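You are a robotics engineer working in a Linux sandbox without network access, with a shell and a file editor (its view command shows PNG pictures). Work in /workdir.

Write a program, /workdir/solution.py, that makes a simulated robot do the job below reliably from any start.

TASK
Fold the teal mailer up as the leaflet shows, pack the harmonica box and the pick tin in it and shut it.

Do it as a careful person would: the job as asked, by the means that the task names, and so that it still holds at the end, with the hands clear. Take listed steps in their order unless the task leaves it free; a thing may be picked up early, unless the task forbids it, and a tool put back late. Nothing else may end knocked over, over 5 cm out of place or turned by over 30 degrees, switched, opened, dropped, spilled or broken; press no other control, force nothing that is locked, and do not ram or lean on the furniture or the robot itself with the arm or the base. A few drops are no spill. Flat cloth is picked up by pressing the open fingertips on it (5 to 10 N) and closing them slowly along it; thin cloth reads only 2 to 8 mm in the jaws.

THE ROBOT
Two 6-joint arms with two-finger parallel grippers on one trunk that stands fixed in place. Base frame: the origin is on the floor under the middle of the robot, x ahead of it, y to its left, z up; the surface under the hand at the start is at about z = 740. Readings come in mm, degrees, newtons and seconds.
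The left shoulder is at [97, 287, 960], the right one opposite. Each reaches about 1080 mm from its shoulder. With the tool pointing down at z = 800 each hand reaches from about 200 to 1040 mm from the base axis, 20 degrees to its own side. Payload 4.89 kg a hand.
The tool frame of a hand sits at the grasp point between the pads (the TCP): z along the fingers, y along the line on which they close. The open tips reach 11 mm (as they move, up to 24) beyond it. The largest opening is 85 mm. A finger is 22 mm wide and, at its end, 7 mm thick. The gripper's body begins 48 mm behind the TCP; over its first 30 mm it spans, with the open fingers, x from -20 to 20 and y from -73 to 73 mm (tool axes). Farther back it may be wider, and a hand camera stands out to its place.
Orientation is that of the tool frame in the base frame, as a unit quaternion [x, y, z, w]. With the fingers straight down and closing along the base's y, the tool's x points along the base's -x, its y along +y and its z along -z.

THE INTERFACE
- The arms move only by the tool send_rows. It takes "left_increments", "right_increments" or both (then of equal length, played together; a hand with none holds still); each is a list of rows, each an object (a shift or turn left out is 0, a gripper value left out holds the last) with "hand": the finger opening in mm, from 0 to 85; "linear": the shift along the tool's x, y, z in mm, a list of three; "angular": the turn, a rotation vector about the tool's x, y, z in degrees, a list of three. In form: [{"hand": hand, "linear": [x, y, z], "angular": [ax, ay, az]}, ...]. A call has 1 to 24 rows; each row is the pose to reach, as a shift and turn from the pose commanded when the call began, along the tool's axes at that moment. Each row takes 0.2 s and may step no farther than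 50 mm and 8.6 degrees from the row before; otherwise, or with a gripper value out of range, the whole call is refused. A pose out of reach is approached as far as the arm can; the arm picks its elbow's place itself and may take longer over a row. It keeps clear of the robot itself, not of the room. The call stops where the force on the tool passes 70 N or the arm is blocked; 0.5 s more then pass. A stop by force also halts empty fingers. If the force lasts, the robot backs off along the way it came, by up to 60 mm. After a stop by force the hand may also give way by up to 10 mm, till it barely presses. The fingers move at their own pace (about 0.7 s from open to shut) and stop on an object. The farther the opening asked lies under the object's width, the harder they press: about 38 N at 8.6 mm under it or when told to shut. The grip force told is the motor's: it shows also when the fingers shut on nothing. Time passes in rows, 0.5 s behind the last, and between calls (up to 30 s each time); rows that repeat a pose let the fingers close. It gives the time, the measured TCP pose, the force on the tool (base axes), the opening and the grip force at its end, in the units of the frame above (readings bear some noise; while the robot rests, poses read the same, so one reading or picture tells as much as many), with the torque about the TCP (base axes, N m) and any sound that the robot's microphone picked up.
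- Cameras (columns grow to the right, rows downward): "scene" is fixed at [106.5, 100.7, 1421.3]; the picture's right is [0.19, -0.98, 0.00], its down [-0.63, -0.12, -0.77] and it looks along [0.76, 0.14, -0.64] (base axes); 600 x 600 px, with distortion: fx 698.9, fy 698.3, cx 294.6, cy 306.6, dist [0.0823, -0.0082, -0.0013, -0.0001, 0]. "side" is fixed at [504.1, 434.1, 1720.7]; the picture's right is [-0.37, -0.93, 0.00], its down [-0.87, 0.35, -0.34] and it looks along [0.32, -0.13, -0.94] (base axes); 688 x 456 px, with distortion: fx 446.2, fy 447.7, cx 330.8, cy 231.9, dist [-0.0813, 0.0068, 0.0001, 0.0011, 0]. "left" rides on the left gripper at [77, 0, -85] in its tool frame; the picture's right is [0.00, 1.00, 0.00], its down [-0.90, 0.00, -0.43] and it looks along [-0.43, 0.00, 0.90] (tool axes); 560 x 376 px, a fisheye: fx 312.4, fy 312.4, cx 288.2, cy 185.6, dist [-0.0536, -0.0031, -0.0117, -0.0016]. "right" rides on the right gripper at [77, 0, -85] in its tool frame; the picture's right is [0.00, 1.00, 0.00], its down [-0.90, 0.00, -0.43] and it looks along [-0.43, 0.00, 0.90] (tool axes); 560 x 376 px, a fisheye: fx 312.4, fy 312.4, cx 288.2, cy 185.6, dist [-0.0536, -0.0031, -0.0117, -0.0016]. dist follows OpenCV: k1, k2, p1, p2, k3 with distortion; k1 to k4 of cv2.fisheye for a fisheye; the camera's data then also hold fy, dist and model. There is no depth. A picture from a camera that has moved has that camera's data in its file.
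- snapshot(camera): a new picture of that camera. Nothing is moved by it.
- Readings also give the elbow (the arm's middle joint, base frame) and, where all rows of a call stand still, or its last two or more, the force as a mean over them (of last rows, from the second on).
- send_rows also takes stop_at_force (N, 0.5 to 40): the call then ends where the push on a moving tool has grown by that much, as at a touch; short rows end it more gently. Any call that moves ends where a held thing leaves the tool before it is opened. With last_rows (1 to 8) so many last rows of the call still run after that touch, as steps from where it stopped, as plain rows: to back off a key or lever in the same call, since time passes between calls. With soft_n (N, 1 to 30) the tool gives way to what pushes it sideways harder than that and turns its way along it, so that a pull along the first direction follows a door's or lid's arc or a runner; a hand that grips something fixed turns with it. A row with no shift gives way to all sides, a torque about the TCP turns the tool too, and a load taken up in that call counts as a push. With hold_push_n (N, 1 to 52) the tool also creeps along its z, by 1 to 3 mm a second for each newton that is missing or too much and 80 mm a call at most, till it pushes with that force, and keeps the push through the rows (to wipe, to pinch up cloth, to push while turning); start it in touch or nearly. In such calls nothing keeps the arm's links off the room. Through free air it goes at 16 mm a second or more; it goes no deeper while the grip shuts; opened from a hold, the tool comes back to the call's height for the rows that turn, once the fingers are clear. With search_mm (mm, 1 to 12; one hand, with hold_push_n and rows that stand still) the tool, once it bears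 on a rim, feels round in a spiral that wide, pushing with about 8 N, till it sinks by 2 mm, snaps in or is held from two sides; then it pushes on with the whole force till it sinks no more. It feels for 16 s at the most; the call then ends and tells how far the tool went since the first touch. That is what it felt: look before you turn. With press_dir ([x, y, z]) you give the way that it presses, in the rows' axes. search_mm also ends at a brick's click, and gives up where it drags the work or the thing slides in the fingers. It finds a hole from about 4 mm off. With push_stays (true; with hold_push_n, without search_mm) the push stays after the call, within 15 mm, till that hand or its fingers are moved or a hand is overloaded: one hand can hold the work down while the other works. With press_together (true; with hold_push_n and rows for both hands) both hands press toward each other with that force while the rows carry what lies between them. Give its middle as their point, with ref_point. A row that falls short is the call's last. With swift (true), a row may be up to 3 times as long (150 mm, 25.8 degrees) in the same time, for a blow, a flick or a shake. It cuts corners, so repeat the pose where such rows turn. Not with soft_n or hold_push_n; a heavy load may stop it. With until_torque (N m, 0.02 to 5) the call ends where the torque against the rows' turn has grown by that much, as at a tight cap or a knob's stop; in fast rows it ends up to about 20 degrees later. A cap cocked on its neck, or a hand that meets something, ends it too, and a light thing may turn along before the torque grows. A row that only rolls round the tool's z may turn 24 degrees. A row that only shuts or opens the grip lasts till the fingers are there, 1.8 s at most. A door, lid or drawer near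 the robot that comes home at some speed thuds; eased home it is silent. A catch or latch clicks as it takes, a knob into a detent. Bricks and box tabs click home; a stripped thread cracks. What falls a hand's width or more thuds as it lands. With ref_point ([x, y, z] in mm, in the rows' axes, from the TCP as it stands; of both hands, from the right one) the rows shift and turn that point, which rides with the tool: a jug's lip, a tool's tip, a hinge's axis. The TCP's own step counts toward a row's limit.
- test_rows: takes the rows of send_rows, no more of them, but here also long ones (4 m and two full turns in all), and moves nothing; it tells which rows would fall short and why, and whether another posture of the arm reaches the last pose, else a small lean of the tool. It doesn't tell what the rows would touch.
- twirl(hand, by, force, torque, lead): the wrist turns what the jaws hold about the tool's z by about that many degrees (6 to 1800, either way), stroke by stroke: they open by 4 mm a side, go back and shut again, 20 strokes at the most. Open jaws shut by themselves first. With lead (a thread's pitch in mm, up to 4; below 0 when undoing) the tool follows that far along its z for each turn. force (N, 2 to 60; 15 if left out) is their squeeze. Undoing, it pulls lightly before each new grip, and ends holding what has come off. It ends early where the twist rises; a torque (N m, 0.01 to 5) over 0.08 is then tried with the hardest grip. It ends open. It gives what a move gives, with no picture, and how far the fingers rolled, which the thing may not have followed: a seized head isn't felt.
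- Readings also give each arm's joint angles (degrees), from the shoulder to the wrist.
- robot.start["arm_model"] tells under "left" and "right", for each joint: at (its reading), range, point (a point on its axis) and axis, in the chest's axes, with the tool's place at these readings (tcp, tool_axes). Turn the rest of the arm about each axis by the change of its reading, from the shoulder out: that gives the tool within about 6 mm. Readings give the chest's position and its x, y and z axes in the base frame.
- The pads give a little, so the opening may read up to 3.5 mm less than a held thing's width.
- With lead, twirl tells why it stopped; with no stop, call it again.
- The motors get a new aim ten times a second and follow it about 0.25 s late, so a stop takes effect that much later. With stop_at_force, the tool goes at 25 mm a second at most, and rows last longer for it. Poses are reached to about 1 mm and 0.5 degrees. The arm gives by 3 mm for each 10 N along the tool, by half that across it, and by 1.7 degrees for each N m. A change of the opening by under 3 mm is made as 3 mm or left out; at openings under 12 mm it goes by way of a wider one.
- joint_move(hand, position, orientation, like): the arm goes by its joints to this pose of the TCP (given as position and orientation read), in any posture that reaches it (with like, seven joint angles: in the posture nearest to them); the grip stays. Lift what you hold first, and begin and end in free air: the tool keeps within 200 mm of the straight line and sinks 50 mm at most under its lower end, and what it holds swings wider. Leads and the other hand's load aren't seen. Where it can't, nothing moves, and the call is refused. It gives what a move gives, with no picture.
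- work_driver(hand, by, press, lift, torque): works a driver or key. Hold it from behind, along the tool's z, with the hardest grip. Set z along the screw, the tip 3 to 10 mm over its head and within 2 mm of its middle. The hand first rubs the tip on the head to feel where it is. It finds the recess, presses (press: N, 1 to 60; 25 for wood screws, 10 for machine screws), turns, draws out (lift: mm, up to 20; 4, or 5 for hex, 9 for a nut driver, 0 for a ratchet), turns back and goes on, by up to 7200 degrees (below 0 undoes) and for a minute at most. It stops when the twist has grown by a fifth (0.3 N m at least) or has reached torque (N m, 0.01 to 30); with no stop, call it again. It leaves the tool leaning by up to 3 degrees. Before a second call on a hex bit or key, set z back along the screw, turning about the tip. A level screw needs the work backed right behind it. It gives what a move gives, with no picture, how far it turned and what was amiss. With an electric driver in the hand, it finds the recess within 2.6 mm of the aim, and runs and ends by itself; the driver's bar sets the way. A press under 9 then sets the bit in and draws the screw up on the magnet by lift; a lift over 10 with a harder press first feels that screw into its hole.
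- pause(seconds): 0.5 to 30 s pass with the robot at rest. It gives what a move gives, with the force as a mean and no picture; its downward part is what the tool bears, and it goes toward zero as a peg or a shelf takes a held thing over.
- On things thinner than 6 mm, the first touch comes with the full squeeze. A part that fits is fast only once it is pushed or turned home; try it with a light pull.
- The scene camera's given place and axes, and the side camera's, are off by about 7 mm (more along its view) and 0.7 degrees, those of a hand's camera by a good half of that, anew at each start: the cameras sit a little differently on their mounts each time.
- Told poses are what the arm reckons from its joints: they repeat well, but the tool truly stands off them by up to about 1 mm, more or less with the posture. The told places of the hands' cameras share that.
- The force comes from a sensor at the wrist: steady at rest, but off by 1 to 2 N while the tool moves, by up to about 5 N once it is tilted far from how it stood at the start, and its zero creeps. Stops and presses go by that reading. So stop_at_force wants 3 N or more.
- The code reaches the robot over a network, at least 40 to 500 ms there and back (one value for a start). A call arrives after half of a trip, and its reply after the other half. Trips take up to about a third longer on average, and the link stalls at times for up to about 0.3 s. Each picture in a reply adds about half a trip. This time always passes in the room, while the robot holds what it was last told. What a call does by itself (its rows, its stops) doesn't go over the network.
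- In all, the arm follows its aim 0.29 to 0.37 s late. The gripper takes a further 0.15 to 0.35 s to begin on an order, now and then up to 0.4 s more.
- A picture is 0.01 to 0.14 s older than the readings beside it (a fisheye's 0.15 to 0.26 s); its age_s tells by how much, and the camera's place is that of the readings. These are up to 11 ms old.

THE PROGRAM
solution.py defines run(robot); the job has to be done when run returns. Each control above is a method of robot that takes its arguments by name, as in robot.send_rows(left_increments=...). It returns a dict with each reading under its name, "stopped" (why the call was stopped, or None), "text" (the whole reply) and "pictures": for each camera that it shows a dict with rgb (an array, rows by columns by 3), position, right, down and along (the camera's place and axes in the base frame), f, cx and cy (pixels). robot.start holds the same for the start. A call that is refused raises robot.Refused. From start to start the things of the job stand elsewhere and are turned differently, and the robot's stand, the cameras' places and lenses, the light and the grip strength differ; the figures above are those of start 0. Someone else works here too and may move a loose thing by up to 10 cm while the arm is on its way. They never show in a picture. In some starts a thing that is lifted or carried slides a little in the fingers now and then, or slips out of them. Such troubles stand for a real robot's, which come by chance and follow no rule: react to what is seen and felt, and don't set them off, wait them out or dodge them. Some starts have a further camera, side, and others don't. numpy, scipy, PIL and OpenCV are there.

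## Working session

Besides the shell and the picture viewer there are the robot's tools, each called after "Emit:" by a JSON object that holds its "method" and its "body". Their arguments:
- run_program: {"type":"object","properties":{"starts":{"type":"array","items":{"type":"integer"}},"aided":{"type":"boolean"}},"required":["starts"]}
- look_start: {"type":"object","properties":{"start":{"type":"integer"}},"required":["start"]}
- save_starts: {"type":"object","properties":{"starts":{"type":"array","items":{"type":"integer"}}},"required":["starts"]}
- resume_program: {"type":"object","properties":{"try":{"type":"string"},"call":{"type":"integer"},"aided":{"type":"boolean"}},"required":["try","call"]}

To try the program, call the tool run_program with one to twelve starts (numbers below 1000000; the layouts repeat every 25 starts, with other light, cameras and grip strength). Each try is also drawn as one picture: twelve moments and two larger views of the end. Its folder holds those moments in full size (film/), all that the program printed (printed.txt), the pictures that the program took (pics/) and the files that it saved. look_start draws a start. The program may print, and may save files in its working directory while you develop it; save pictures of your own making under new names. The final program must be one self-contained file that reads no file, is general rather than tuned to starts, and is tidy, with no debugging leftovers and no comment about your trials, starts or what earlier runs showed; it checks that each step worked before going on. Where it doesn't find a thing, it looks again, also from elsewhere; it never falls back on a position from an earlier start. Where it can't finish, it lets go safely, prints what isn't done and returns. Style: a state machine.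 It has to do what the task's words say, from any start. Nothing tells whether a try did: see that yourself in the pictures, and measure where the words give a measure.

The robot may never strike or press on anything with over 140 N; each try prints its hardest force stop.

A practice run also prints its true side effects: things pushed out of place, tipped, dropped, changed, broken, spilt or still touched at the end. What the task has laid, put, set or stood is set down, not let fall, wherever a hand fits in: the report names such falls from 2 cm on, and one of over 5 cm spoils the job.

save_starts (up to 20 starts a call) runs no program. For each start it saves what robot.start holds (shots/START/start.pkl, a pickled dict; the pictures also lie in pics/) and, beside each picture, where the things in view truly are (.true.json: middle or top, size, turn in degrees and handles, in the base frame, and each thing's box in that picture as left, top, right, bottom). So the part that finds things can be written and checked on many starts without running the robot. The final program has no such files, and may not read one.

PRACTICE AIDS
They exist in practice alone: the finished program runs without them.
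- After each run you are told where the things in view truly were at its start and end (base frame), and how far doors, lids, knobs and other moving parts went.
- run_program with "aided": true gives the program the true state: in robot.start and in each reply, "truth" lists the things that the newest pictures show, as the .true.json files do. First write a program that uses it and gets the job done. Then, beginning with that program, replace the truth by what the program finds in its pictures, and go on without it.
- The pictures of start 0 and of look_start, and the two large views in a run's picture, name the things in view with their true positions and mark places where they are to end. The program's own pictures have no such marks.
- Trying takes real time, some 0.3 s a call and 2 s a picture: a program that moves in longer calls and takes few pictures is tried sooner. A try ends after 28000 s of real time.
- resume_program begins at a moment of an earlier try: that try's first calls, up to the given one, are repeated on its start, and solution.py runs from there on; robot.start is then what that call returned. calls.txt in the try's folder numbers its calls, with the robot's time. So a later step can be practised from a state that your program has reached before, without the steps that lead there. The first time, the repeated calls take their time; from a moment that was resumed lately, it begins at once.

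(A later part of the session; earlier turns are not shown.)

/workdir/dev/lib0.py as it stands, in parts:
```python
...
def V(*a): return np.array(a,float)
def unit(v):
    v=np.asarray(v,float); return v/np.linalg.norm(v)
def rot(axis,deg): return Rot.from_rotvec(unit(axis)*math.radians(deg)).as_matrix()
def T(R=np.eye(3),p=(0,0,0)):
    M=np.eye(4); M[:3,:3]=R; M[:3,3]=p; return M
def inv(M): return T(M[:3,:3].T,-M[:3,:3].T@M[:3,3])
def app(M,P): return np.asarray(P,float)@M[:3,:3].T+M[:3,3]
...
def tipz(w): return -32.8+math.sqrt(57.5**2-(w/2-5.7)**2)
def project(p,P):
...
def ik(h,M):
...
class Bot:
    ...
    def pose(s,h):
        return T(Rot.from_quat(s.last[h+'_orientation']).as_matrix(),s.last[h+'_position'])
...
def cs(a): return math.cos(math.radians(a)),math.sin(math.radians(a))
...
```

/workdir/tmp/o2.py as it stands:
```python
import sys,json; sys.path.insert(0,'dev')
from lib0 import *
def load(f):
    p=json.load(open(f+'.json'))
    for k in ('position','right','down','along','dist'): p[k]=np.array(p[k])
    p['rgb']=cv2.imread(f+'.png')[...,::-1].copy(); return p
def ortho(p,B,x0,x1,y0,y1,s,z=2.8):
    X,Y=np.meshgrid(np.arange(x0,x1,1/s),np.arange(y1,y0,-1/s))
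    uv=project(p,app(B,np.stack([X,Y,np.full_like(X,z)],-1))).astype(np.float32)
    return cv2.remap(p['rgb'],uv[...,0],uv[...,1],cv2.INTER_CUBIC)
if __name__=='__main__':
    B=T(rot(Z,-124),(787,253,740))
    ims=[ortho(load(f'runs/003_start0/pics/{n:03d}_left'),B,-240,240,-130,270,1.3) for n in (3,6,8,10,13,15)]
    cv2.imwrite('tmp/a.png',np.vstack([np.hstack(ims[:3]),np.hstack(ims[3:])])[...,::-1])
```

View /workdir/tmp/a.png

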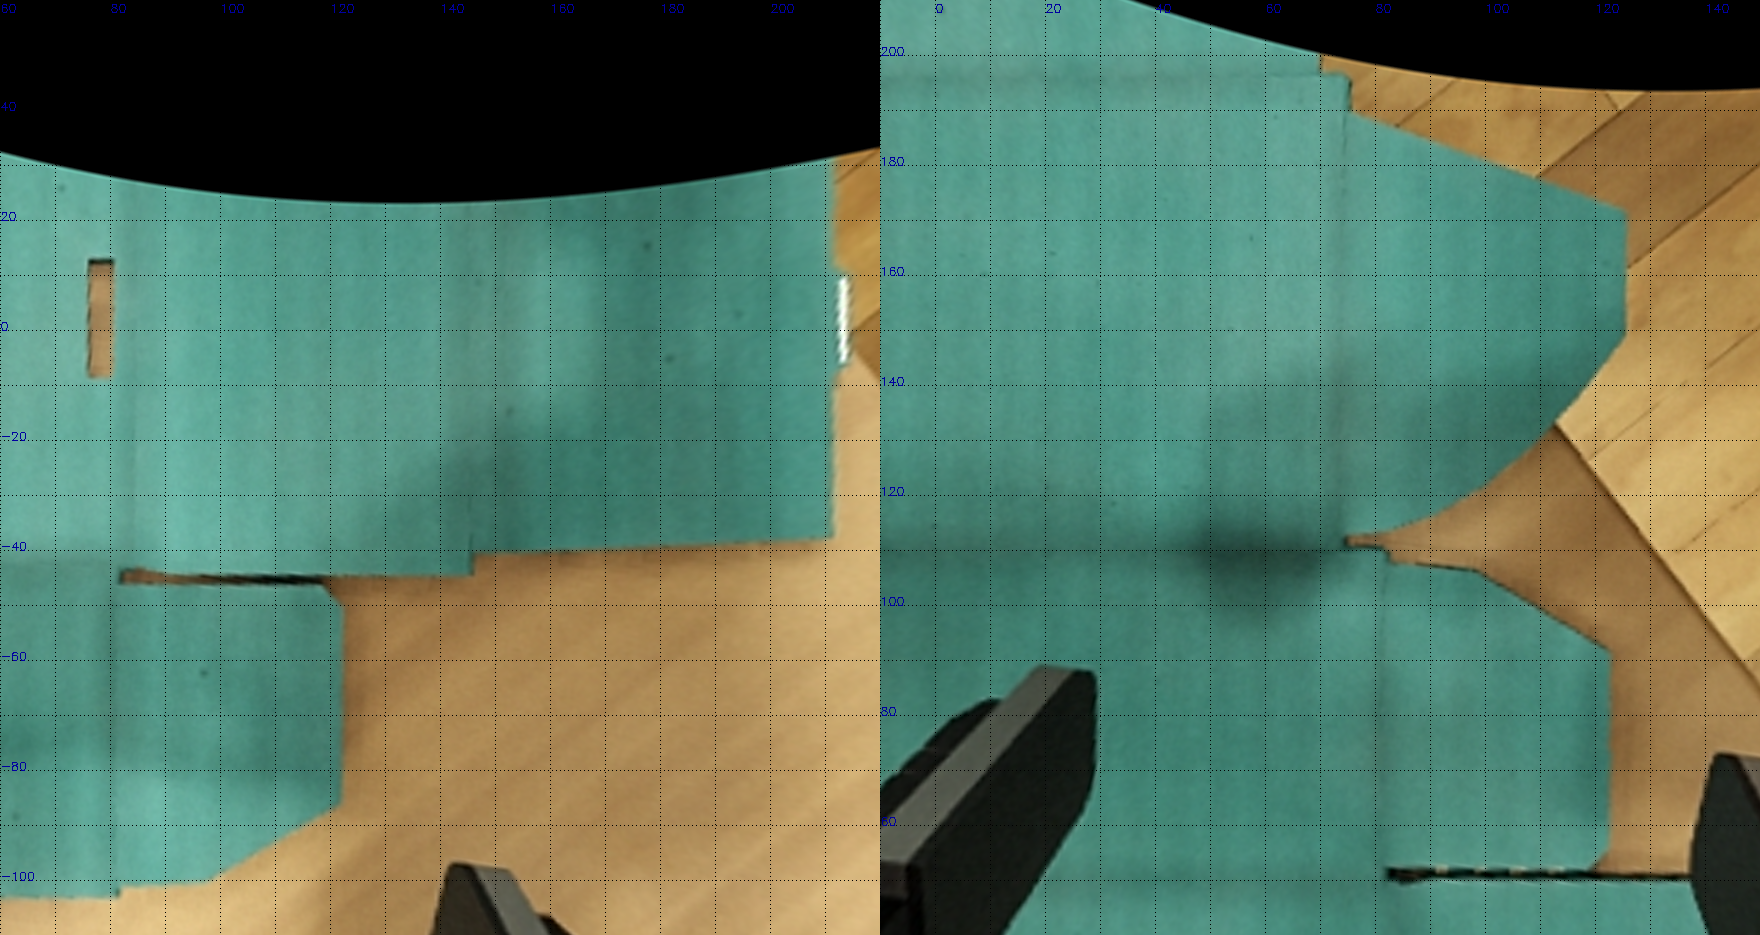

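```bash
cd /workdir
cd dev; cat > model.py <<'E'
from lib0 import *
from scipy.spatial import ConvexHull, cKDTree
def mir(P): return [(-x,y) for x,y in P]
def flip(P): return [(x,-y) for x,y in P]
def rect(x0,x1,y0,y1): return [(x0,y0),(x1,y0),(x1,y1),(x0,y1)]
EAR=[(80,48),(117,48),(120.6,52),(120.6,88),(96.5,102),(80,103.5)]
WING=[(71.4,108.7),(78,110),(87,113),(97,118),(108.5,129),(122,145.5),(122,168),(71.4,186)]
PAN={'base':(None,None,None,rect(-83.1,83.1,-45.5,45.5)),
 'front':('base',(0,-45.5),(-1,0,0),rect(-80,80,-105.5,-45.5)),
 'back':('base',(0,45.5),(1,0,0),rect(-80,80,45.5,106.4)),
 'lid':('back',(0,106.4),(1,0,0),rect(-71.4,71.4,106.4,194)),
 'tuck':('lid',(0,194),(1,0,0),[(-66.5,194),(66.5,194),(66.5,233),(61,245),(49,250),(-49,250),(-61,245),(-66.5,233)])}
for k,s in (('R',1),('L',-1)):
    m=(lambda P:P) if s>0 else mir; ax=(0,-s,0)
    PAN['fear'+k]=('front',(80*s,0),ax,m(flip(EAR))); PAN['bear'+k]=('back',(80*s,0),ax,m(EAR))
    PAN['wing'+k]=('lid',(71.4*s,0),ax,m(WING))
    PAN['out'+k]=('base',(83.1*s,0),ax,m(rect(83.1,144.3,-45.5,45.5)))
    PAN['top'+k]=('out'+k,(144.3*s,0),ax,m(rect(144.3,151.1,-42.5,42.5)))
    PAN['in'+k]=('top'+k,(151.1*s,0),ax,m([(151.1,-42.5),(210,-39.7),(210,39.7),(151.1,42.5)]))
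def frames(ang,B=np.eye(4)):
    F={}
    for n,(par,c,ax,P) in PAN.items():
        if par is None: F[n]=B; continue
        c=V(*c,1.5); R=rot(ax,ang.get(n,0)); F[n]=F[par]@T(R,c-R@c)
    return F
def prism(P): return np.array([(x,y,z) for x,y in P for z in (0,3)],float)
def boxp(x,y,z): return np.array([(a,b,c) for a in x for b in y for c in z],float)
def link(a,b,r,hx):
    t=np.linspace(0,2*np.pi,8,endpoint=False)
    return np.array([(x,p[0]+r*np.cos(k),p[1]+r*np.sin(k)) for x in (-hx,hx) for p in (a,b) for k in t])
def cyl(r,z0,z1):
    return np.array([(r*np.cos(k),r*np.sin(k),z) for z in (z0,z1) for k in np.linspace(0,2*np.pi,12,endpoint=False)])
def gripper(w):
    tz=tipz(w); h=w/2; G={}
    P=V(7.5+h,tz-44.5); O=P+V(18,-6.5); S=V(13.2,-77.3); D=V(30.6,-83.3)
    K=O+(D-S)-V(18,-6.5)+V(0,0); a=math.atan2(*(P-S))-math.atan2(37,44)
    E=D+V(31.5*math.cos(a)-4.1*math.sin(a),-31.5*math.sin(a)-4.1*math.cos(a))
    for k,s in (('a',1),('b',-1)):
        m=V(1,s,1)
        G['pad'+k]=np.vstack([boxp((-11,11),(h,h+7),(tz-37.5,tz)),boxp((-8,8),(h,h+11),(tz-37.5,tz-6))])*m
        G['fol'+k]=np.vstack([link(P,O,6,13.5),boxp((-8,8),(h+5,h+12),(tz-33,tz-32))])*m
        G['cpl'+k]=link(O,E,6,11)*m; G['drv'+k]=link(D,E,9,11)*m; G['spr'+k]=link(S,P,6,19.5)*m
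    G['palm']=np.vstack([boxp((-20,20),(-22,22),(-80,-50)),cyl(39,-142,-78)])
    G['wrist']=cyl(41,-290,-142)
    G['cam']=boxp((60,102),(-19,19),(-122,-78)); G['brk']=boxp((30,70),(-8,8),(-122,-100))
    return G
_c={}
def cloud(P,step=4.):
    H=ConvexHull(P); out=[P[H.vertices]]
    for t in P[H.simplices]:
        n=int(max(np.linalg.norm(t[i]-t[i-1]) for i in range(3))/step)+1
        i,j=np.meshgrid(np.arange(n+1),np.arange(n+1)); k=i+j<=n
        out.append(t[0]+np.outer(i[k]/n,t[1]-t[0])+np.outer(j[k]/n,t[2]-t[0]))
    Q=np.vstack(out); return Q[np.unique(np.round(Q/(step*.6)),axis=0,return_index=True)[1]]
def gcloud(w):
    w=round(w/2)*2
    if w not in _c:
        G=gripper(w); parts={n:cloud(P,2 if n[:3]=='pad' else 4 if n[:3] in('fol','spr','cpl') else 8) for n,P in G.items()}
        _c[w]=(np.vstack(list(parts.values())),np.array(sum([[n[:3]]*len(p) for n,p in parts.items()],[])))
    return _c[w]
EQ={n:ConvexHull(np.array(v[3],float)).equations for n,v in PAN.items()}
def pdist(n,Q):
    d=(Q[:,:2]@EQ[n][:,:2].T+EQ[n][:,2]).max(1); z=np.abs(Q[:,2]-1.5)-1.5
    return np.hypot(np.maximum(d,0),np.maximum(z,0))+np.minimum(np.maximum(d,z),0)
def clear(M,w,F,lim=4):
    Q,names=gcloud(w); out={}
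    for n in F:
        d=pdist(n,app(inv(F[n])@M,Q)); 
        if d.min()<lim: out[n]=(round(float(d.min()),1),'+'.join(sorted(set(names[d<max(d.min()+.5,0.5)]))))
    return out
def armpts(h,M):
    q,sl,(sh,e1,e2,w0,w1,w2)=ik(h,M); n=unit(w1-w0); a5=unit(w2-w1); out=[]
    for a,b,r in ((sh,e1,60),(e1-n*55,e2+n*20,62),(e2,w0,42),(w0-n*40,w1,42),(w1-a5*50,w2,42),(w2-M[:3,2]*50,w2+M[:3,2]*100,42)):
        out+=[(*(a+(b-a)*t),r) for t in np.linspace(0,1,int(np.linalg.norm(b-a)/20)+2)]
    return np.array(out)
def handgap(ML,wl,MR,wr):
    A=app(ML,gcloud(wl)[0][::3]); B=app(MR,gcloud(wr)[0][::3]); a=armpts('left',ML); b=armpts('right',MR)
    ta,tb=cKDTree(A),cKDTree(B)
    return min(tb.query(A)[0].min(),(tb.query(a[:,:3])[0]-a[:,3]).min(),(ta.query(b[:,:3])[0]-b[:,3]).min(),(np.linalg.norm(a[:,None,:3]-b[None,:,:3],axis=2)-a[:,None,3]-b[None,:,3]).min())
def tablegap(h,M,w,edge):
    Q,names=gcloud(w); Q=app(M,Q); a=armpts(h,M)
    def d(P):
        o=edge-(P[:,0]-P[:,1])/2**.5; z=P[:,2]-740
        return np.hypot(np.maximum(o,0),np.maximum(z,0))+np.minimum(np.maximum(o,z),0)
    g=d(Q); body=names!='pad'
    return g[~body].min(),g[body].min(),(d(a[:,:3])-a[:,3]).min()
def draw(scenes,fn,views=((0,0),(90,0),(0,90)),s=1.0,span=(460,330),cols=None,ctr=(0,30,90)):
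    ims=[]
    for title,ang,hands in scenes:
        F=frames(ang); objs=[(app(F[n],prism(PAN[n][3])),(160,170,40)) for n in F]
        for k,(M,w) in enumerate(hands): objs+=[(app(M,P),((90,90,200),(200,120,90))[k] if n[:3]!='pad' else (40,40,40)) for n,P in gripper(w).items()]
        for az,el in views:
            f=rot(Z,az)@V(0,cs(el)[0],-cs(el)[1]); r=rot(Z,az)@V(1,0,0); up=np.cross(r,f)
            im=np.full((int(span[1]*s),int(span[0]*s),3),255,np.uint8)
            for P,c in sorted(objs,key=lambda o:-o[0].mean(0)@f):
                P=P-V(*ctr); uv=cv2.convexHull(np.round(np.c_[(P@r+span[0]/2)*s,(span[1]/2-P@up)*s]).astype(np.int32))
                o=im.copy(); cv2.fillConvexPoly(o,uv,c); im=cv2.addWeighted(o,.5,im,.5,0); cv2.polylines(im,[uv],True,(0,0,0),1)
            cv2.putText(im,title,(4,14),0,.45,(0,0,0)); im[:,-1]=0; im[-1]=0; ims.append(im)
    cols=cols or len(views)
    while len(ims)%cols: ims.append(ims[0]*0+255)
    cv2.imwrite(fn,np.vstack([np.hstack(ims[i:i+cols]) for i in range(0,len(ims),cols)]))
if __name__=='__main__':
    import sys,glob; sys.path.insert(0,'../tmp'); from o2 import load
    fs=sorted(glob.glob('../runs/008_start13/pics/*_left.png'))[6:9]; ims=[]
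    for f,(p,q,w) in zip((fs[0],fs[2]),(([572.8, 336.8, 878.4],[-0.467, 0.595, 0.461, 0.463],0),([573.5, 365.3, 899.4],[-0.278, 0.672, 0.625, 0.283],0))):
        P=load(f[:-4]); M=T(Rot.from_quat(q).as_matrix(),p); im=cv2.resize(P['rgb'],None,fx=2.2,fy=2.2,interpolation=cv2.INTER_CUBIC)
        for n,G in gripper(w).items():
            cv2.polylines(im,[cv2.convexHull((project(P,app(M,cloud(G)))*2.2).astype(np.int32))],True,(255,255,0),1)
        ims.append(im[:560,:900])
    cv2.imwrite('../tmp/a.png',np.hstack(ims)[...,::-1])
E
sed -i "s#sys.path.insert(0,'dev')#sys.path.insert(0,'/workdir/dev')#" ../tmp/o2.py; python3 model.py
```

```text
(no output)
```

View /workdir/tmp/a.png

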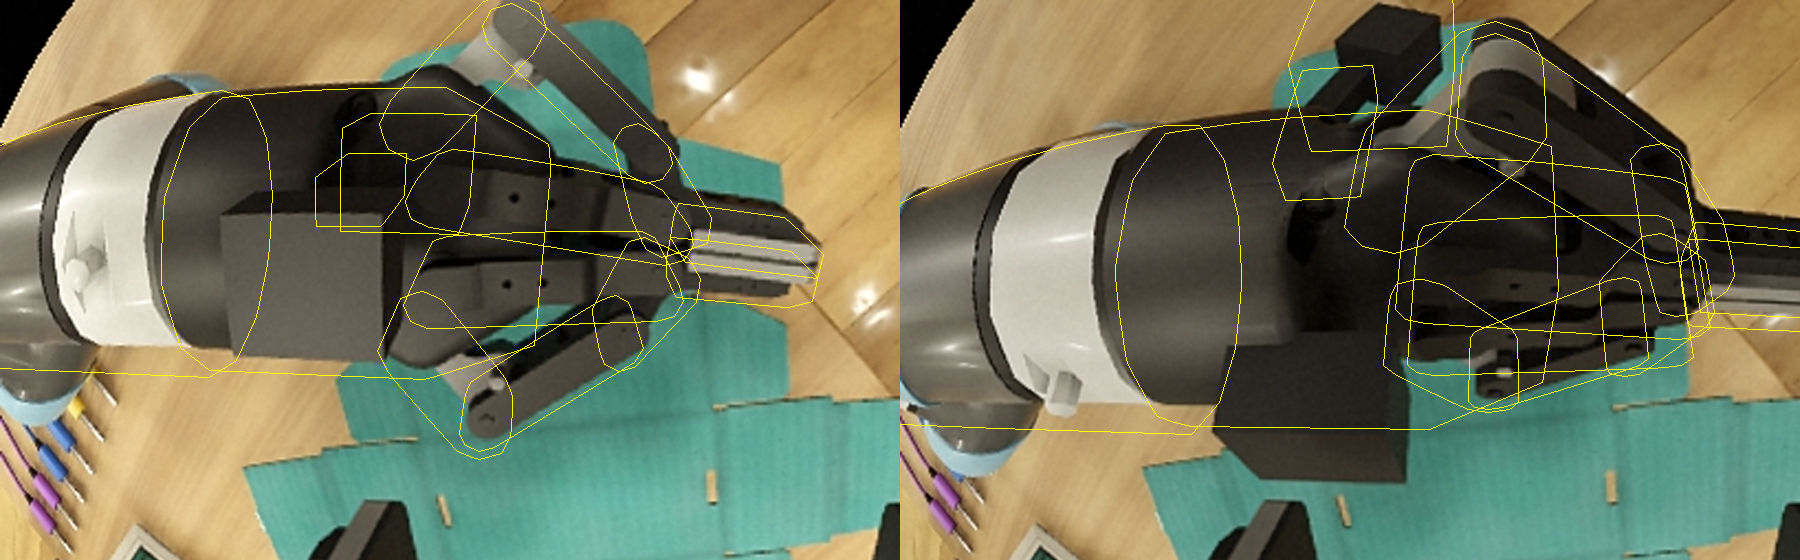

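```bash
cd /workdir && ls -la . dev tmp runs && cat dev/lib0.py
```

```text
.:
total 48
drwxr-xr-x  8 agent agent 4096 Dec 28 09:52 .
drwxr-xr-x 22 root  root  4096 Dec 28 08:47 ..
drwxr-xr-x  2 agent agent 4096 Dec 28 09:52 dev
drwxr-xr-x  2 agent agent 4096 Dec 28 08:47 pics
drwxr-xr-x 17 agent agent 4096 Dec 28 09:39 runs
drwxr-xr-x 42 agent agent 4096 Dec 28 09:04 shots
-rw-r--r--  1 agent agent 9016 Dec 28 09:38 solution.py
drwxr-xr-x  3 agent agent 4096 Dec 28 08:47 start0
drwxr-xr-x  2 agent agent 4096 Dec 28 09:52 tmp

dev:
total 44
drwxr-xr-x 2 agent agent 4096 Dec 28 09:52 .
drwxr-xr-x 8 agent agent 4096 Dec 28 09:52 ..
-rw-r--r-- 1 agent agent 1060 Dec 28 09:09 e1.py
-rw-r--r-- 1 agent agent 2206 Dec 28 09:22 e2.py
-rw-r--r-- 1 agent agent 1018 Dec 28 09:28 e3.py
-rw-r--r-- 1 agent agent 3581 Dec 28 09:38 e4.py
-rw-r--r-- 1 agent agent 5435 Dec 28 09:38 lib0.py
-rw-r--r-- 1 agent agent 1508 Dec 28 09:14 mock.py
-rw-r--r-- 1 agent agent 6741 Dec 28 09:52 model.py

runs:
total 68
drwxr-xr-x 17 agent agent 4096 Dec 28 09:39 .
drwxr-xr-x  8 agent agent 4096 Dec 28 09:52 ..
drwxr-xr-x  4 agent agent 4096 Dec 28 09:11 003_start0
drwxr-xr-x  4 agent agent 4096 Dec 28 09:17 004_start0
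drwxr-xr-x  4 agent agent 4096 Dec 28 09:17 004_start25
drwxr-xr-x  4 agent agent 4096 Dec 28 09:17 004_start50
drwxr-xr-x  4 agent agent 4096 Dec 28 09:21 005_start0
drwxr-xr-x  4 agent agent 4096 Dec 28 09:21 005_start25
drwxr-xr-x  4 agent agent 4096 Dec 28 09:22 005_start50
drwxr-xr-x  4 agent agent 4096 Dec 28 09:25 006_start0
drwxr-xr-x  4 agent agent 4096 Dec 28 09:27 006_start25
drwxr-xr-x  4 agent agent 4096 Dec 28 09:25 006_start50
drwxr-xr-x  4 agent agent 4096 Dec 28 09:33 007_start25
drwxr-xr-x  4 agent agent 4096 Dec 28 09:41 008_start0
drwxr-xr-x  4 agent agent 4096 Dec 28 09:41 008_start13
drwxr-xr-x  4 agent agent 4096 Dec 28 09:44 008_start25
drwxr-xr-x  4 agent agent 4096 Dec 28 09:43 008_start50

tmp:
total 15116
drwxr-xr-x 2 agent agent    4096 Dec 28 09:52 .
drwxr-xr-x 8 agent agent    4096 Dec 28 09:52 ..
-rw-r--r-- 1 agent agent 1208848 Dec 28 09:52 a.png
-rw-r--r-- 1 agent agent 4705138 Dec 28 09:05 m0.png
-rw-r--r-- 1 agent agent 4902719 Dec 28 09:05 m1.png
-rw-r--r-- 1 agent agent 4625068 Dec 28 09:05 m2.png
-rw-r--r-- 1 agent agent     762 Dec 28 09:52 o2.py
-rw-r--r-- 1 agent agent     618 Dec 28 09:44 o3.py
-rw-r--r-- 1 agent agent    1328 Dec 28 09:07 ortho.py
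-rw-r--r-- 1 agent agent     863 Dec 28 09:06 parts.py
-rw-r--r-- 1 agent agent     567 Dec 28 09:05 summ.py
import math, time, pickle
import numpy as np, cv2
from scipy.spatial.transform import Rotation as Rot
np.set_printoptions(precision=1,suppress=True,linewidth=200)
HANDS=('left','right')
Z=np.array([0,0,1.])
def V(*a): return np.array(a,float)
def unit(v):
    v=np.asarray(v,float); return v/np.linalg.norm(v)
def rot(axis,deg): return Rot.from_rotvec(unit(axis)*math.radians(deg)).as_matrix()
def T(R=np.eye(3),p=(0,0,0)):
    M=np.eye(4); M[:3,:3]=R; M[:3,3]=p; return M
def inv(M): return T(M[:3,:3].T,-M[:3,:3].T@M[:3,3])
def app(M,P): return np.asarray(P,float)@M[:3,:3].T+M[:3,3]
def rotvec(R): return np.degrees(Rot.from_matrix(R).as_rotvec())
def axes(z,x):
    z=unit(z); x=np.asarray(x,float); x=unit(x-z*(x@z)); return np.column_stack([x,np.cross(z,x),z])
def blend(A,B,t):
    return T(A[:3,:3]@Rot.from_rotvec(t*Rot.from_matrix(A[:3,:3].T@B[:3,:3]).as_rotvec()).as_matrix(),A[:3,3]*(1-t)+B[:3,3]*t)
def tipz(w): return -32.8+math.sqrt(57.5**2-(w/2-5.7)**2)
def project(p,P):
    d=np.asarray(P,float)-p['position']
    x=d@p['right'];y=d@p['down'];z=d@p['along']
    k=p['dist']
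    if p['model']=='fisheye':
        r=np.hypot(x,y)+1e-9; t=np.arctan2(r,z); t2=t*t
        td=t*(1+k[0]*t2+k[1]*t2**2+k[2]*t2**3+k[3]*t2**4)
        u=x/r*td;v=y/r*td
    else:
        a=x/z;b=y/z;r2=a*a+b*b;f=1+k[0]*r2+k[1]*r2**2+k[4]*r2**3
        u=a*f+2*k[2]*a*b+k[3]*(r2+2*a*a); v=b*f+k[2]*(r2+2*b*b)+2*k[3]*a*b
    return np.stack([p['f']*u+p['cx'],p['fy']*v+p['cy']],-1)
LIM=np.array([[-170,170],[-95,112],[2,164],[-66,273],[-170,170],[-175,175]],float)
def ik(h,M):
    s=1 if h=='left' else -1
    base=V(60,420*s,960); zt=M[:3,2]; W=M[:3,3]-242*zt-base
    phi=math.atan2(W[1],W[0])+s*math.asin(min(1,134/math.hypot(W[0],W[1])))
    e=V(math.cos(phi),math.sin(phi),0); n=V(-e[1],e[0],0)
    sd=zt@n; a5=np.cross(unit(zt-sd*n),n); W1=W-100*a5
    re,rz=W1@e,W1[2]; d=math.hypot(re,rz)
    q4=math.acos(np.clip((d*d-425**2-392**2)/(2*425*392),-1,1))
    q2=math.atan2(re,rz)-math.atan2(392*math.sin(q4),425+392*math.cos(q4))
    th=math.atan2(a5@e,a5[2])
    if th<-math.pi/2: th+=2*math.pi
    q7=-s*math.atan2(np.cross(-a5,M[:3,0])@zt,-a5@M[:3,0])
    q=np.degrees([-s*phi,q2,q4,math.pi/2+q2+q4-th,math.pi/2+s*math.asin(sd),q7])
    sh=base-138*s*n; e1=sh+425*(math.sin(q2)*e+math.cos(q2)*Z); e2=e1+131*s*n
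    w0=e2+392*(math.sin(q2+q4)*e+math.cos(q2+q4)*Z); w1=w0-127*s*n
    return q,817-d,[sh,e1,e2,w0,w1,w1+100*a5]
class Bot:
    def __init__(s,robot):
        s.r=robot; s.last=robot.start; s.truth={}
        s.cmd={h:s.pose(h) for h in HANDS}
        s.take(robot.start); s.n=0
    def pose(s,h):
        return T(Rot.from_quat(s.last[h+'_orientation']).as_matrix(),s.last[h+'_position'])
    def take(s,r):
        s.last={**s.last,**r}
        tr=r.get('truth')
        if tr:
            if isinstance(tr,dict): tr=tr.get('things',[])
            s.fresh={t['name']:t for t in tr}
            s.truth.update(s.fresh)
        return r
    def angles(s):
        return {n[12:]:t['now'] for n,t in s.fresh.items() if 'now' in t and abs(t['now'])>0.4}
    def box(s):
        m=s.truth['teal mailer']; return T(rot(Z,m['yaw']),(m['centre'][0],m['centre'][1],740))
    def snap(s,c):
        r=s.take(s.r.snapshot(camera=c)); return r['pictures'][c]
    def move(s,paths,grip=None,mm=45,deg=8,**kw):
        grip=grip or {}
        n=max(len(v) for v in paths.values())
        paths={h:[s.cmd[h]]+list(v)+[v[-1]]*(n-len(v)) for h,v in paths.items()}
        rows={h:[] for h in paths}
        for i in range(n):
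            k=1
            for h,v in paths.items():
                D=inv(v[i])@v[i+1]
                k=max(k,math.ceil(np.linalg.norm(D[:3,3])/mm),math.ceil(np.linalg.norm(rotvec(D[:3,:3]))/deg))
            for h,v in paths.items():
                rows[h]+=[blend(v[i],v[i+1],(j+1)/k) for j in range(k)]
        N=len(next(iter(rows.values())))
        for h in rows:
            for M in rows[h]:
                q,sl,_=ik(h,M)
                if sl<3 or (q<LIM[:,0]).any() or (q>LIM[:,1]).any(): print('IK?',h,q,sl); break
        for a in range(0,N,24):
            args={}
            for h in rows:
                out=[]
                for M in rows[h][a:a+24]:
                    D=inv(s.cmd[h])@M
                    row={'linear':[float(x) for x in D[:3,3]],'angular':[float(x) for x in rotvec(D[:3,:3])]}
                    if h in grip and a==0: row['hand']=float(grip[h])
                    out.append(row)
                args[h+'_increments']=out
            r=s.take(s.r.send_rows(**args,**kw))
            for h in rows: s.cmd[h]=rows[h][a:a+24][-1]
            short=[k for k in r if 'out of reach' in k]
            if r['stopped'] or short:
                print('stopped:',(r['stopped'] or '')[:70],[r[k] for k in short])
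                for h in rows: s.cmd[h]=s.pose(h)
                return r
        return r
    def rep(s,tag,h):
        B=s.box(); P=inv(B)@s.pose(h); C=inv(B)@s.cmd[h]
        print(tag,h,'t=%.1f'%s.last['clock'],'pos',P[:3,3],'err',P[:3,3]-C[:3,3],'F',B[:3,:3].T@s.last[h+'_force'],'w',s.last[h+'_opening'],s.angles())
def tool(B,tip,z,x,w=0,off=(0,0)):
    R=axes(z,x); return B@T(R,np.asarray(tip,float)-R@V(off[0],off[1],tipz(w)))
def cs(a): return math.cos(math.radians(a)),math.sin(math.radians(a))
def poke(B,p,z,x,d,w=0):
    R=axes(z,x); l=R.T@unit(d)
    off=(11*np.clip(l[0]*8,-1,1),(7+w/2)*np.clip(l[1]*8,-1,1))
    return tool(B,p,z,x,w,off)
```

```bash
cd /workdir && cat dev/model.py dev/mock.py tmp/o2.py
```

```text
from lib0 import *
from scipy.spatial import ConvexHull, cKDTree
def mir(P): return [(-x,y) for x,y in P]
def flip(P): return [(x,-y) for x,y in P]
def rect(x0,x1,y0,y1): return [(x0,y0),(x1,y0),(x1,y1),(x0,y1)]
EAR=[(80,48),(117,48),(120.6,52),(120.6,88),(96.5,102),(80,103.5)]
WING=[(71.4,108.7),(78,110),(87,113),(97,118),(108.5,129),(122,145.5),(122,168),(71.4,186)]
PAN={'base':(None,None,None,rect(-83.1,83.1,-45.5,45.5)),
 'front':('base',(0,-45.5),(-1,0,0),rect(-80,80,-105.5,-45.5)),
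 'back':('base',(0,45.5),(1,0,0),rect(-80,80,45.5,106.4)),
 'lid':('back',(0,106.4),(1,0,0),rect(-71.4,71.4,106.4,194)),
 'tuck':('lid',(0,194),(1,0,0),[(-66.5,194),(66.5,194),(66.5,233),(61,245),(49,250),(-49,250),(-61,245),(-66.5,233)])}
for k,s in (('R',1),('L',-1)):
    m=(lambda P:P) if s>0 else mir; ax=(0,-s,0)
    PAN['fear'+k]=('front',(80*s,0),ax,m(flip(EAR))); PAN['bear'+k]=('back',(80*s,0),ax,m(EAR))
    PAN['wing'+k]=('lid',(71.4*s,0),ax,m(WING))
    PAN['out'+k]=('base',(83.1*s,0),ax,m(rect(83.1,144.3,-45.5,45.5)))
    PAN['top'+k]=('out'+k,(144.3*s,0),ax,m(rect(144.3,151.1,-42.5,42.5)))
    PAN['in'+k]=('top'+k,(151.1*s,0),ax,m([(151.1,-42.5),(210,-39.7),(210,39.7),(151.1,42.5)]))
def frames(ang,B=np.eye(4)):
    F={}
    for n,(par,c,ax,P) in PAN.items():
        if par is None: F[n]=B; continue
        c=V(*c,1.5); R=rot(ax,ang.get(n,0)); F[n]=F[par]@T(R,c-R@c)
    return F
def prism(P): return np.array([(x,y,z) for x,y in P for z in (0,3)],float)
def boxp(x,y,z): return np.array([(a,b,c) for a in x for b in y for c in z],float)
def link(a,b,r,hx):
    t=np.linspace(0,2*np.pi,8,endpoint=False)
    return np.array([(x,p[0]+r*np.cos(k),p[1]+r*np.sin(k)) for x in (-hx,hx) for p in (a,b) for k in t])
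def cyl(r,z0,z1):
    return np.array([(r*np.cos(k),r*np.sin(k),z) for z in (z0,z1) for k in np.linspace(0,2*np.pi,12,endpoint=False)])
def gripper(w):
    tz=tipz(w); h=w/2; G={}
    P=V(7.5+h,tz-44.5); O=P+V(18,-6.5); S=V(13.2,-77.3); D=V(30.6,-83.3)
    K=O+(D-S)-V(18,-6.5)+V(0,0); a=math.atan2(*(P-S))-math.atan2(37,44)
    E=D+V(31.5*math.cos(a)-4.1*math.sin(a),-31.5*math.sin(a)-4.1*math.cos(a))
    for k,s in (('a',1),('b',-1)):
        m=V(1,s,1)
        G['pad'+k]=np.vstack([boxp((-11,11),(h,h+7),(tz-37.5,tz)),boxp((-8,8),(h,h+11),(tz-37.5,tz-6))])*m
        G['fol'+k]=np.vstack([link(P,O,6,13.5),boxp((-8,8),(h+5,h+12),(tz-33,tz-32))])*m
        G['cpl'+k]=link(O,E,6,11)*m; G['drv'+k]=link(D,E,9,11)*m; G['spr'+k]=link(S,P,6,19.5)*m
    G['palm']=np.vstack([boxp((-20,20),(-22,22),(-80,-50)),cyl(39,-142,-78)])
    G['wrist']=cyl(41,-290,-142)
    G['cam']=boxp((60,102),(-19,19),(-122,-78)); G['brk']=boxp((30,70),(-8,8),(-122,-100))
    return G
_c={}
def cloud(P,step=4.):
    H=ConvexHull(P); out=[P[H.vertices]]
    for t in P[H.simplices]:
        n=int(max(np.linalg.norm(t[i]-t[i-1]) for i in range(3))/step)+1
        i,j=np.meshgrid(np.arange(n+1),np.arange(n+1)); k=i+j<=n
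        out.append(t[0]+np.outer(i[k]/n,t[1]-t[0])+np.outer(j[k]/n,t[2]-t[0]))
    Q=np.vstack(out); return Q[np.unique(np.round(Q/(step*.6)),axis=0,return_index=True)[1]]
def gcloud(w):
    w=round(w/2)*2
    if w not in _c:
        G=gripper(w); parts={n:cloud(P,2 if n[:3]=='pad' else 4 if n[:3] in('fol','spr','cpl') else 8) for n,P in G.items()}
        _c[w]=(np.vstack(list(parts.values())),np.array(sum([[n[:3]]*len(p) for n,p in parts.items()],[])))
    return _c[w]
EQ={n:ConvexHull(np.array(v[3],float)).equations for n,v in PAN.items()}
def pdist(n,Q):
    d=(Q[:,:2]@EQ[n][:,:2].T+EQ[n][:,2]).max(1); z=np.abs(Q[:,2]-1.5)-1.5
    return np.hypot(np.maximum(d,0),np.maximum(z,0))+np.minimum(np.maximum(d,z),0)
def clear(M,w,F,lim=4):
    Q,names=gcloud(w); out={}
    for n in F:
        d=pdist(n,app(inv(F[n])@M,Q)); 
        if d.min()<lim: out[n]=(round(float(d.min()),1),'+'.join(sorted(set(names[d<max(d.min()+.5,0.5)]))))
    return out
def armpts(h,M):
    q,sl,(sh,e1,e2,w0,w1,w2)=ik(h,M); n=unit(w1-w0); a5=unit(w2-w1); out=[]
    for a,b,r in ((sh,e1,60),(e1-n*55,e2+n*20,62),(e2,w0,42),(w0-n*40,w1,42),(w1-a5*50,w2,42),(w2-M[:3,2]*50,w2+M[:3,2]*100,42)):
        out+=[(*(a+(b-a)*t),r) for t in np.linspace(0,1,int(np.linalg.norm(b-a)/20)+2)]
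    return np.array(out)
def handgap(ML,wl,MR,wr):
    A=app(ML,gcloud(wl)[0][::3]); B=app(MR,gcloud(wr)[0][::3]); a=armpts('left',ML); b=armpts('right',MR)
    ta,tb=cKDTree(A),cKDTree(B)
    return min(tb.query(A)[0].min(),(tb.query(a[:,:3])[0]-a[:,3]).min(),(ta.query(b[:,:3])[0]-b[:,3]).min(),(np.linalg.norm(a[:,None,:3]-b[None,:,:3],axis=2)-a[:,None,3]-b[None,:,3]).min())
def tablegap(h,M,w,edge):
    Q,names=gcloud(w); Q=app(M,Q); a=armpts(h,M)
    def d(P):
        o=edge-(P[:,0]-P[:,1])/2**.5; z=P[:,2]-740
        return np.hypot(np.maximum(o,0),np.maximum(z,0))+np.minimum(np.maximum(o,z),0)
    g=d(Q); body=names!='pad'
    return g[~body].min(),g[body].min(),(d(a[:,:3])-a[:,3]).min()
def draw(scenes,fn,views=((0,0),(90,0),(0,90)),s=1.0,span=(460,330),cols=None,ctr=(0,30,90)):
    ims=[]
    for title,ang,hands in scenes:
        F=frames(ang); objs=[(app(F[n],prism(PAN[n][3])),(160,170,40)) for n in F]
        for k,(M,w) in enumerate(hands): objs+=[(app(M,P),((90,90,200),(200,120,90))[k] if n[:3]!='pad' else (40,40,40)) for n,P in gripper(w).items()]
        for az,el in views:
            f=rot(Z,az)@V(0,cs(el)[0],-cs(el)[1]); r=rot(Z,az)@V(1,0,0); up=np.cross(r,f)
            im=np.full((int(span[1]*s),int(span[0]*s),3),255,np.uint8)
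            for P,c in sorted(objs,key=lambda o:-o[0].mean(0)@f):
                P=P-V(*ctr); uv=cv2.convexHull(np.round(np.c_[(P@r+span[0]/2)*s,(span[1]/2-P@up)*s]).astype(np.int32))
                o=im.copy(); cv2.fillConvexPoly(o,uv,c); im=cv2.addWeighted(o,.5,im,.5,0); cv2.polylines(im,[uv],True,(0,0,0),1)
            cv2.putText(im,title,(4,14),0,.45,(0,0,0)); im[:,-1]=0; im[-1]=0; ims.append(im)
    cols=cols or len(views)
    while len(ims)%cols: ims.append(ims[0]*0+255)
    cv2.imwrite(fn,np.vstack([np.hstack(ims[i:i+cols]) for i in range(0,len(ims),cols)]))
if __name__=='__main__':
    import sys,glob; sys.path.insert(0,'../tmp'); from o2 import load
    fs=sorted(glob.glob('../runs/008_start13/pics/*_left.png'))[6:9]; ims=[]
    for f,(p,q,w) in zip((fs[0],fs[2]),(([572.8, 336.8, 878.4],[-0.467, 0.595, 0.461, 0.463],0),([573.5, 365.3, 899.4],[-0.278, 0.672, 0.625, 0.283],0))):
        P=load(f[:-4]); M=T(Rot.from_quat(q).as_matrix(),p); im=cv2.resize(P['rgb'],None,fx=2.2,fy=2.2,interpolation=cv2.INTER_CUBIC)
        for n,G in gripper(w).items():
            cv2.polylines(im,[cv2.convexHull((project(P,app(M,cloud(G)))*2.2).astype(np.int32))],True,(255,255,0),1)
        ims.append(im[:560,:900])
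    cv2.imwrite('../tmp/a.png',np.hstack(ims)[...,::-1])
import pickle,json,sys,glob
import numpy as np
from scipy.spatial.transform import Rotation as Rot
from lib0 import T,ik,HANDS
class Mock:
    class Refused(Exception): pass
    def __init__(s,n):
        s.start=pickle.load(open(f'/workdir/shots/{n}/start.pkl','rb'))
        s.start['truth']=json.load(open(f'/workdir/shots/{n}/pics/000_scene.true.json'))['things']
        s.st=dict(s.start); s.P={h:T(Rot.from_quat(s.start[h+'_orientation']).as_matrix(),s.start[h+'_position']) for h in HANDS}
        s.log=[]; s.w={h:85. for h in HANDS}; s.calls=0
    def send_rows(s,**kw):
        P0=dict(s.P); n=max(len(kw.get(h+'_increments',[])) for h in HANDS); s.calls+=1
        for i in range(n):
            for h in HANDS:
                if h+'_increments' in kw:
                    r=kw[h+'_increments'][i]
                    s.P[h]=P0[h]@T(Rot.from_rotvec(np.radians(r.get('angular',[0,0,0]))).as_matrix(),r.get('linear',[0,0,0]))
                    s.w[h]=r.get('hand',s.w[h])
            s.log.append((dict(s.P),dict(s.w)))
        for h in HANDS:
            s.st[h+'_position']=list(s.P[h][:3,3]); s.st[h+'_orientation']=list(Rot.from_matrix(s.P[h][:3,:3]).as_quat()); s.st[h+'_opening']=s.w[h]
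        s.st['clock']+=0.2*n+0.9
        return dict(s.st)
    def snapshot(s,camera): return dict(s.st)
    def pause(s,seconds): return dict(s.st)
if __name__=='__main__':
    g={}; exec(open(sys.argv[1]).read(),g); m=Mock(int(sys.argv[2])); g['run'](m); print('clock',m.st['clock'],'calls',m.calls)
import sys,json; sys.path.insert(0,'/workdir/dev')
from lib0 import *
def load(f):
    p=json.load(open(f+'.json'))
    for k in ('position','right','down','along','dist'): p[k]=np.array(p[k])
    p['rgb']=cv2.imread(f+'.png')[...,::-1].copy(); return p
def ortho(p,B,x0,x1,y0,y1,s,z=2.8):
    X,Y=np.meshgrid(np.arange(x0,x1,1/s),np.arange(y1,y0,-1/s))
    uv=project(p,app(B,np.stack([X,Y,np.full_like(X,z)],-1))).astype(np.float32)
    return cv2.remap(p['rgb'],uv[...,0],uv[...,1],cv2.INTER_CUBIC)
if __name__=='__main__':
    B=T(rot(Z,-124),(787,253,740))
    ims=[ortho(load(f'runs/003_start0/pics/{n:03d}_left'),B,-240,240,-130,270,1.3) for n in (3,6,8,10,13,15)]
    cv2.imwrite('tmp/a.png',np.vstack([np.hstack(ims[:3]),np.hstack(ims[3:])])[...,::-1])
```

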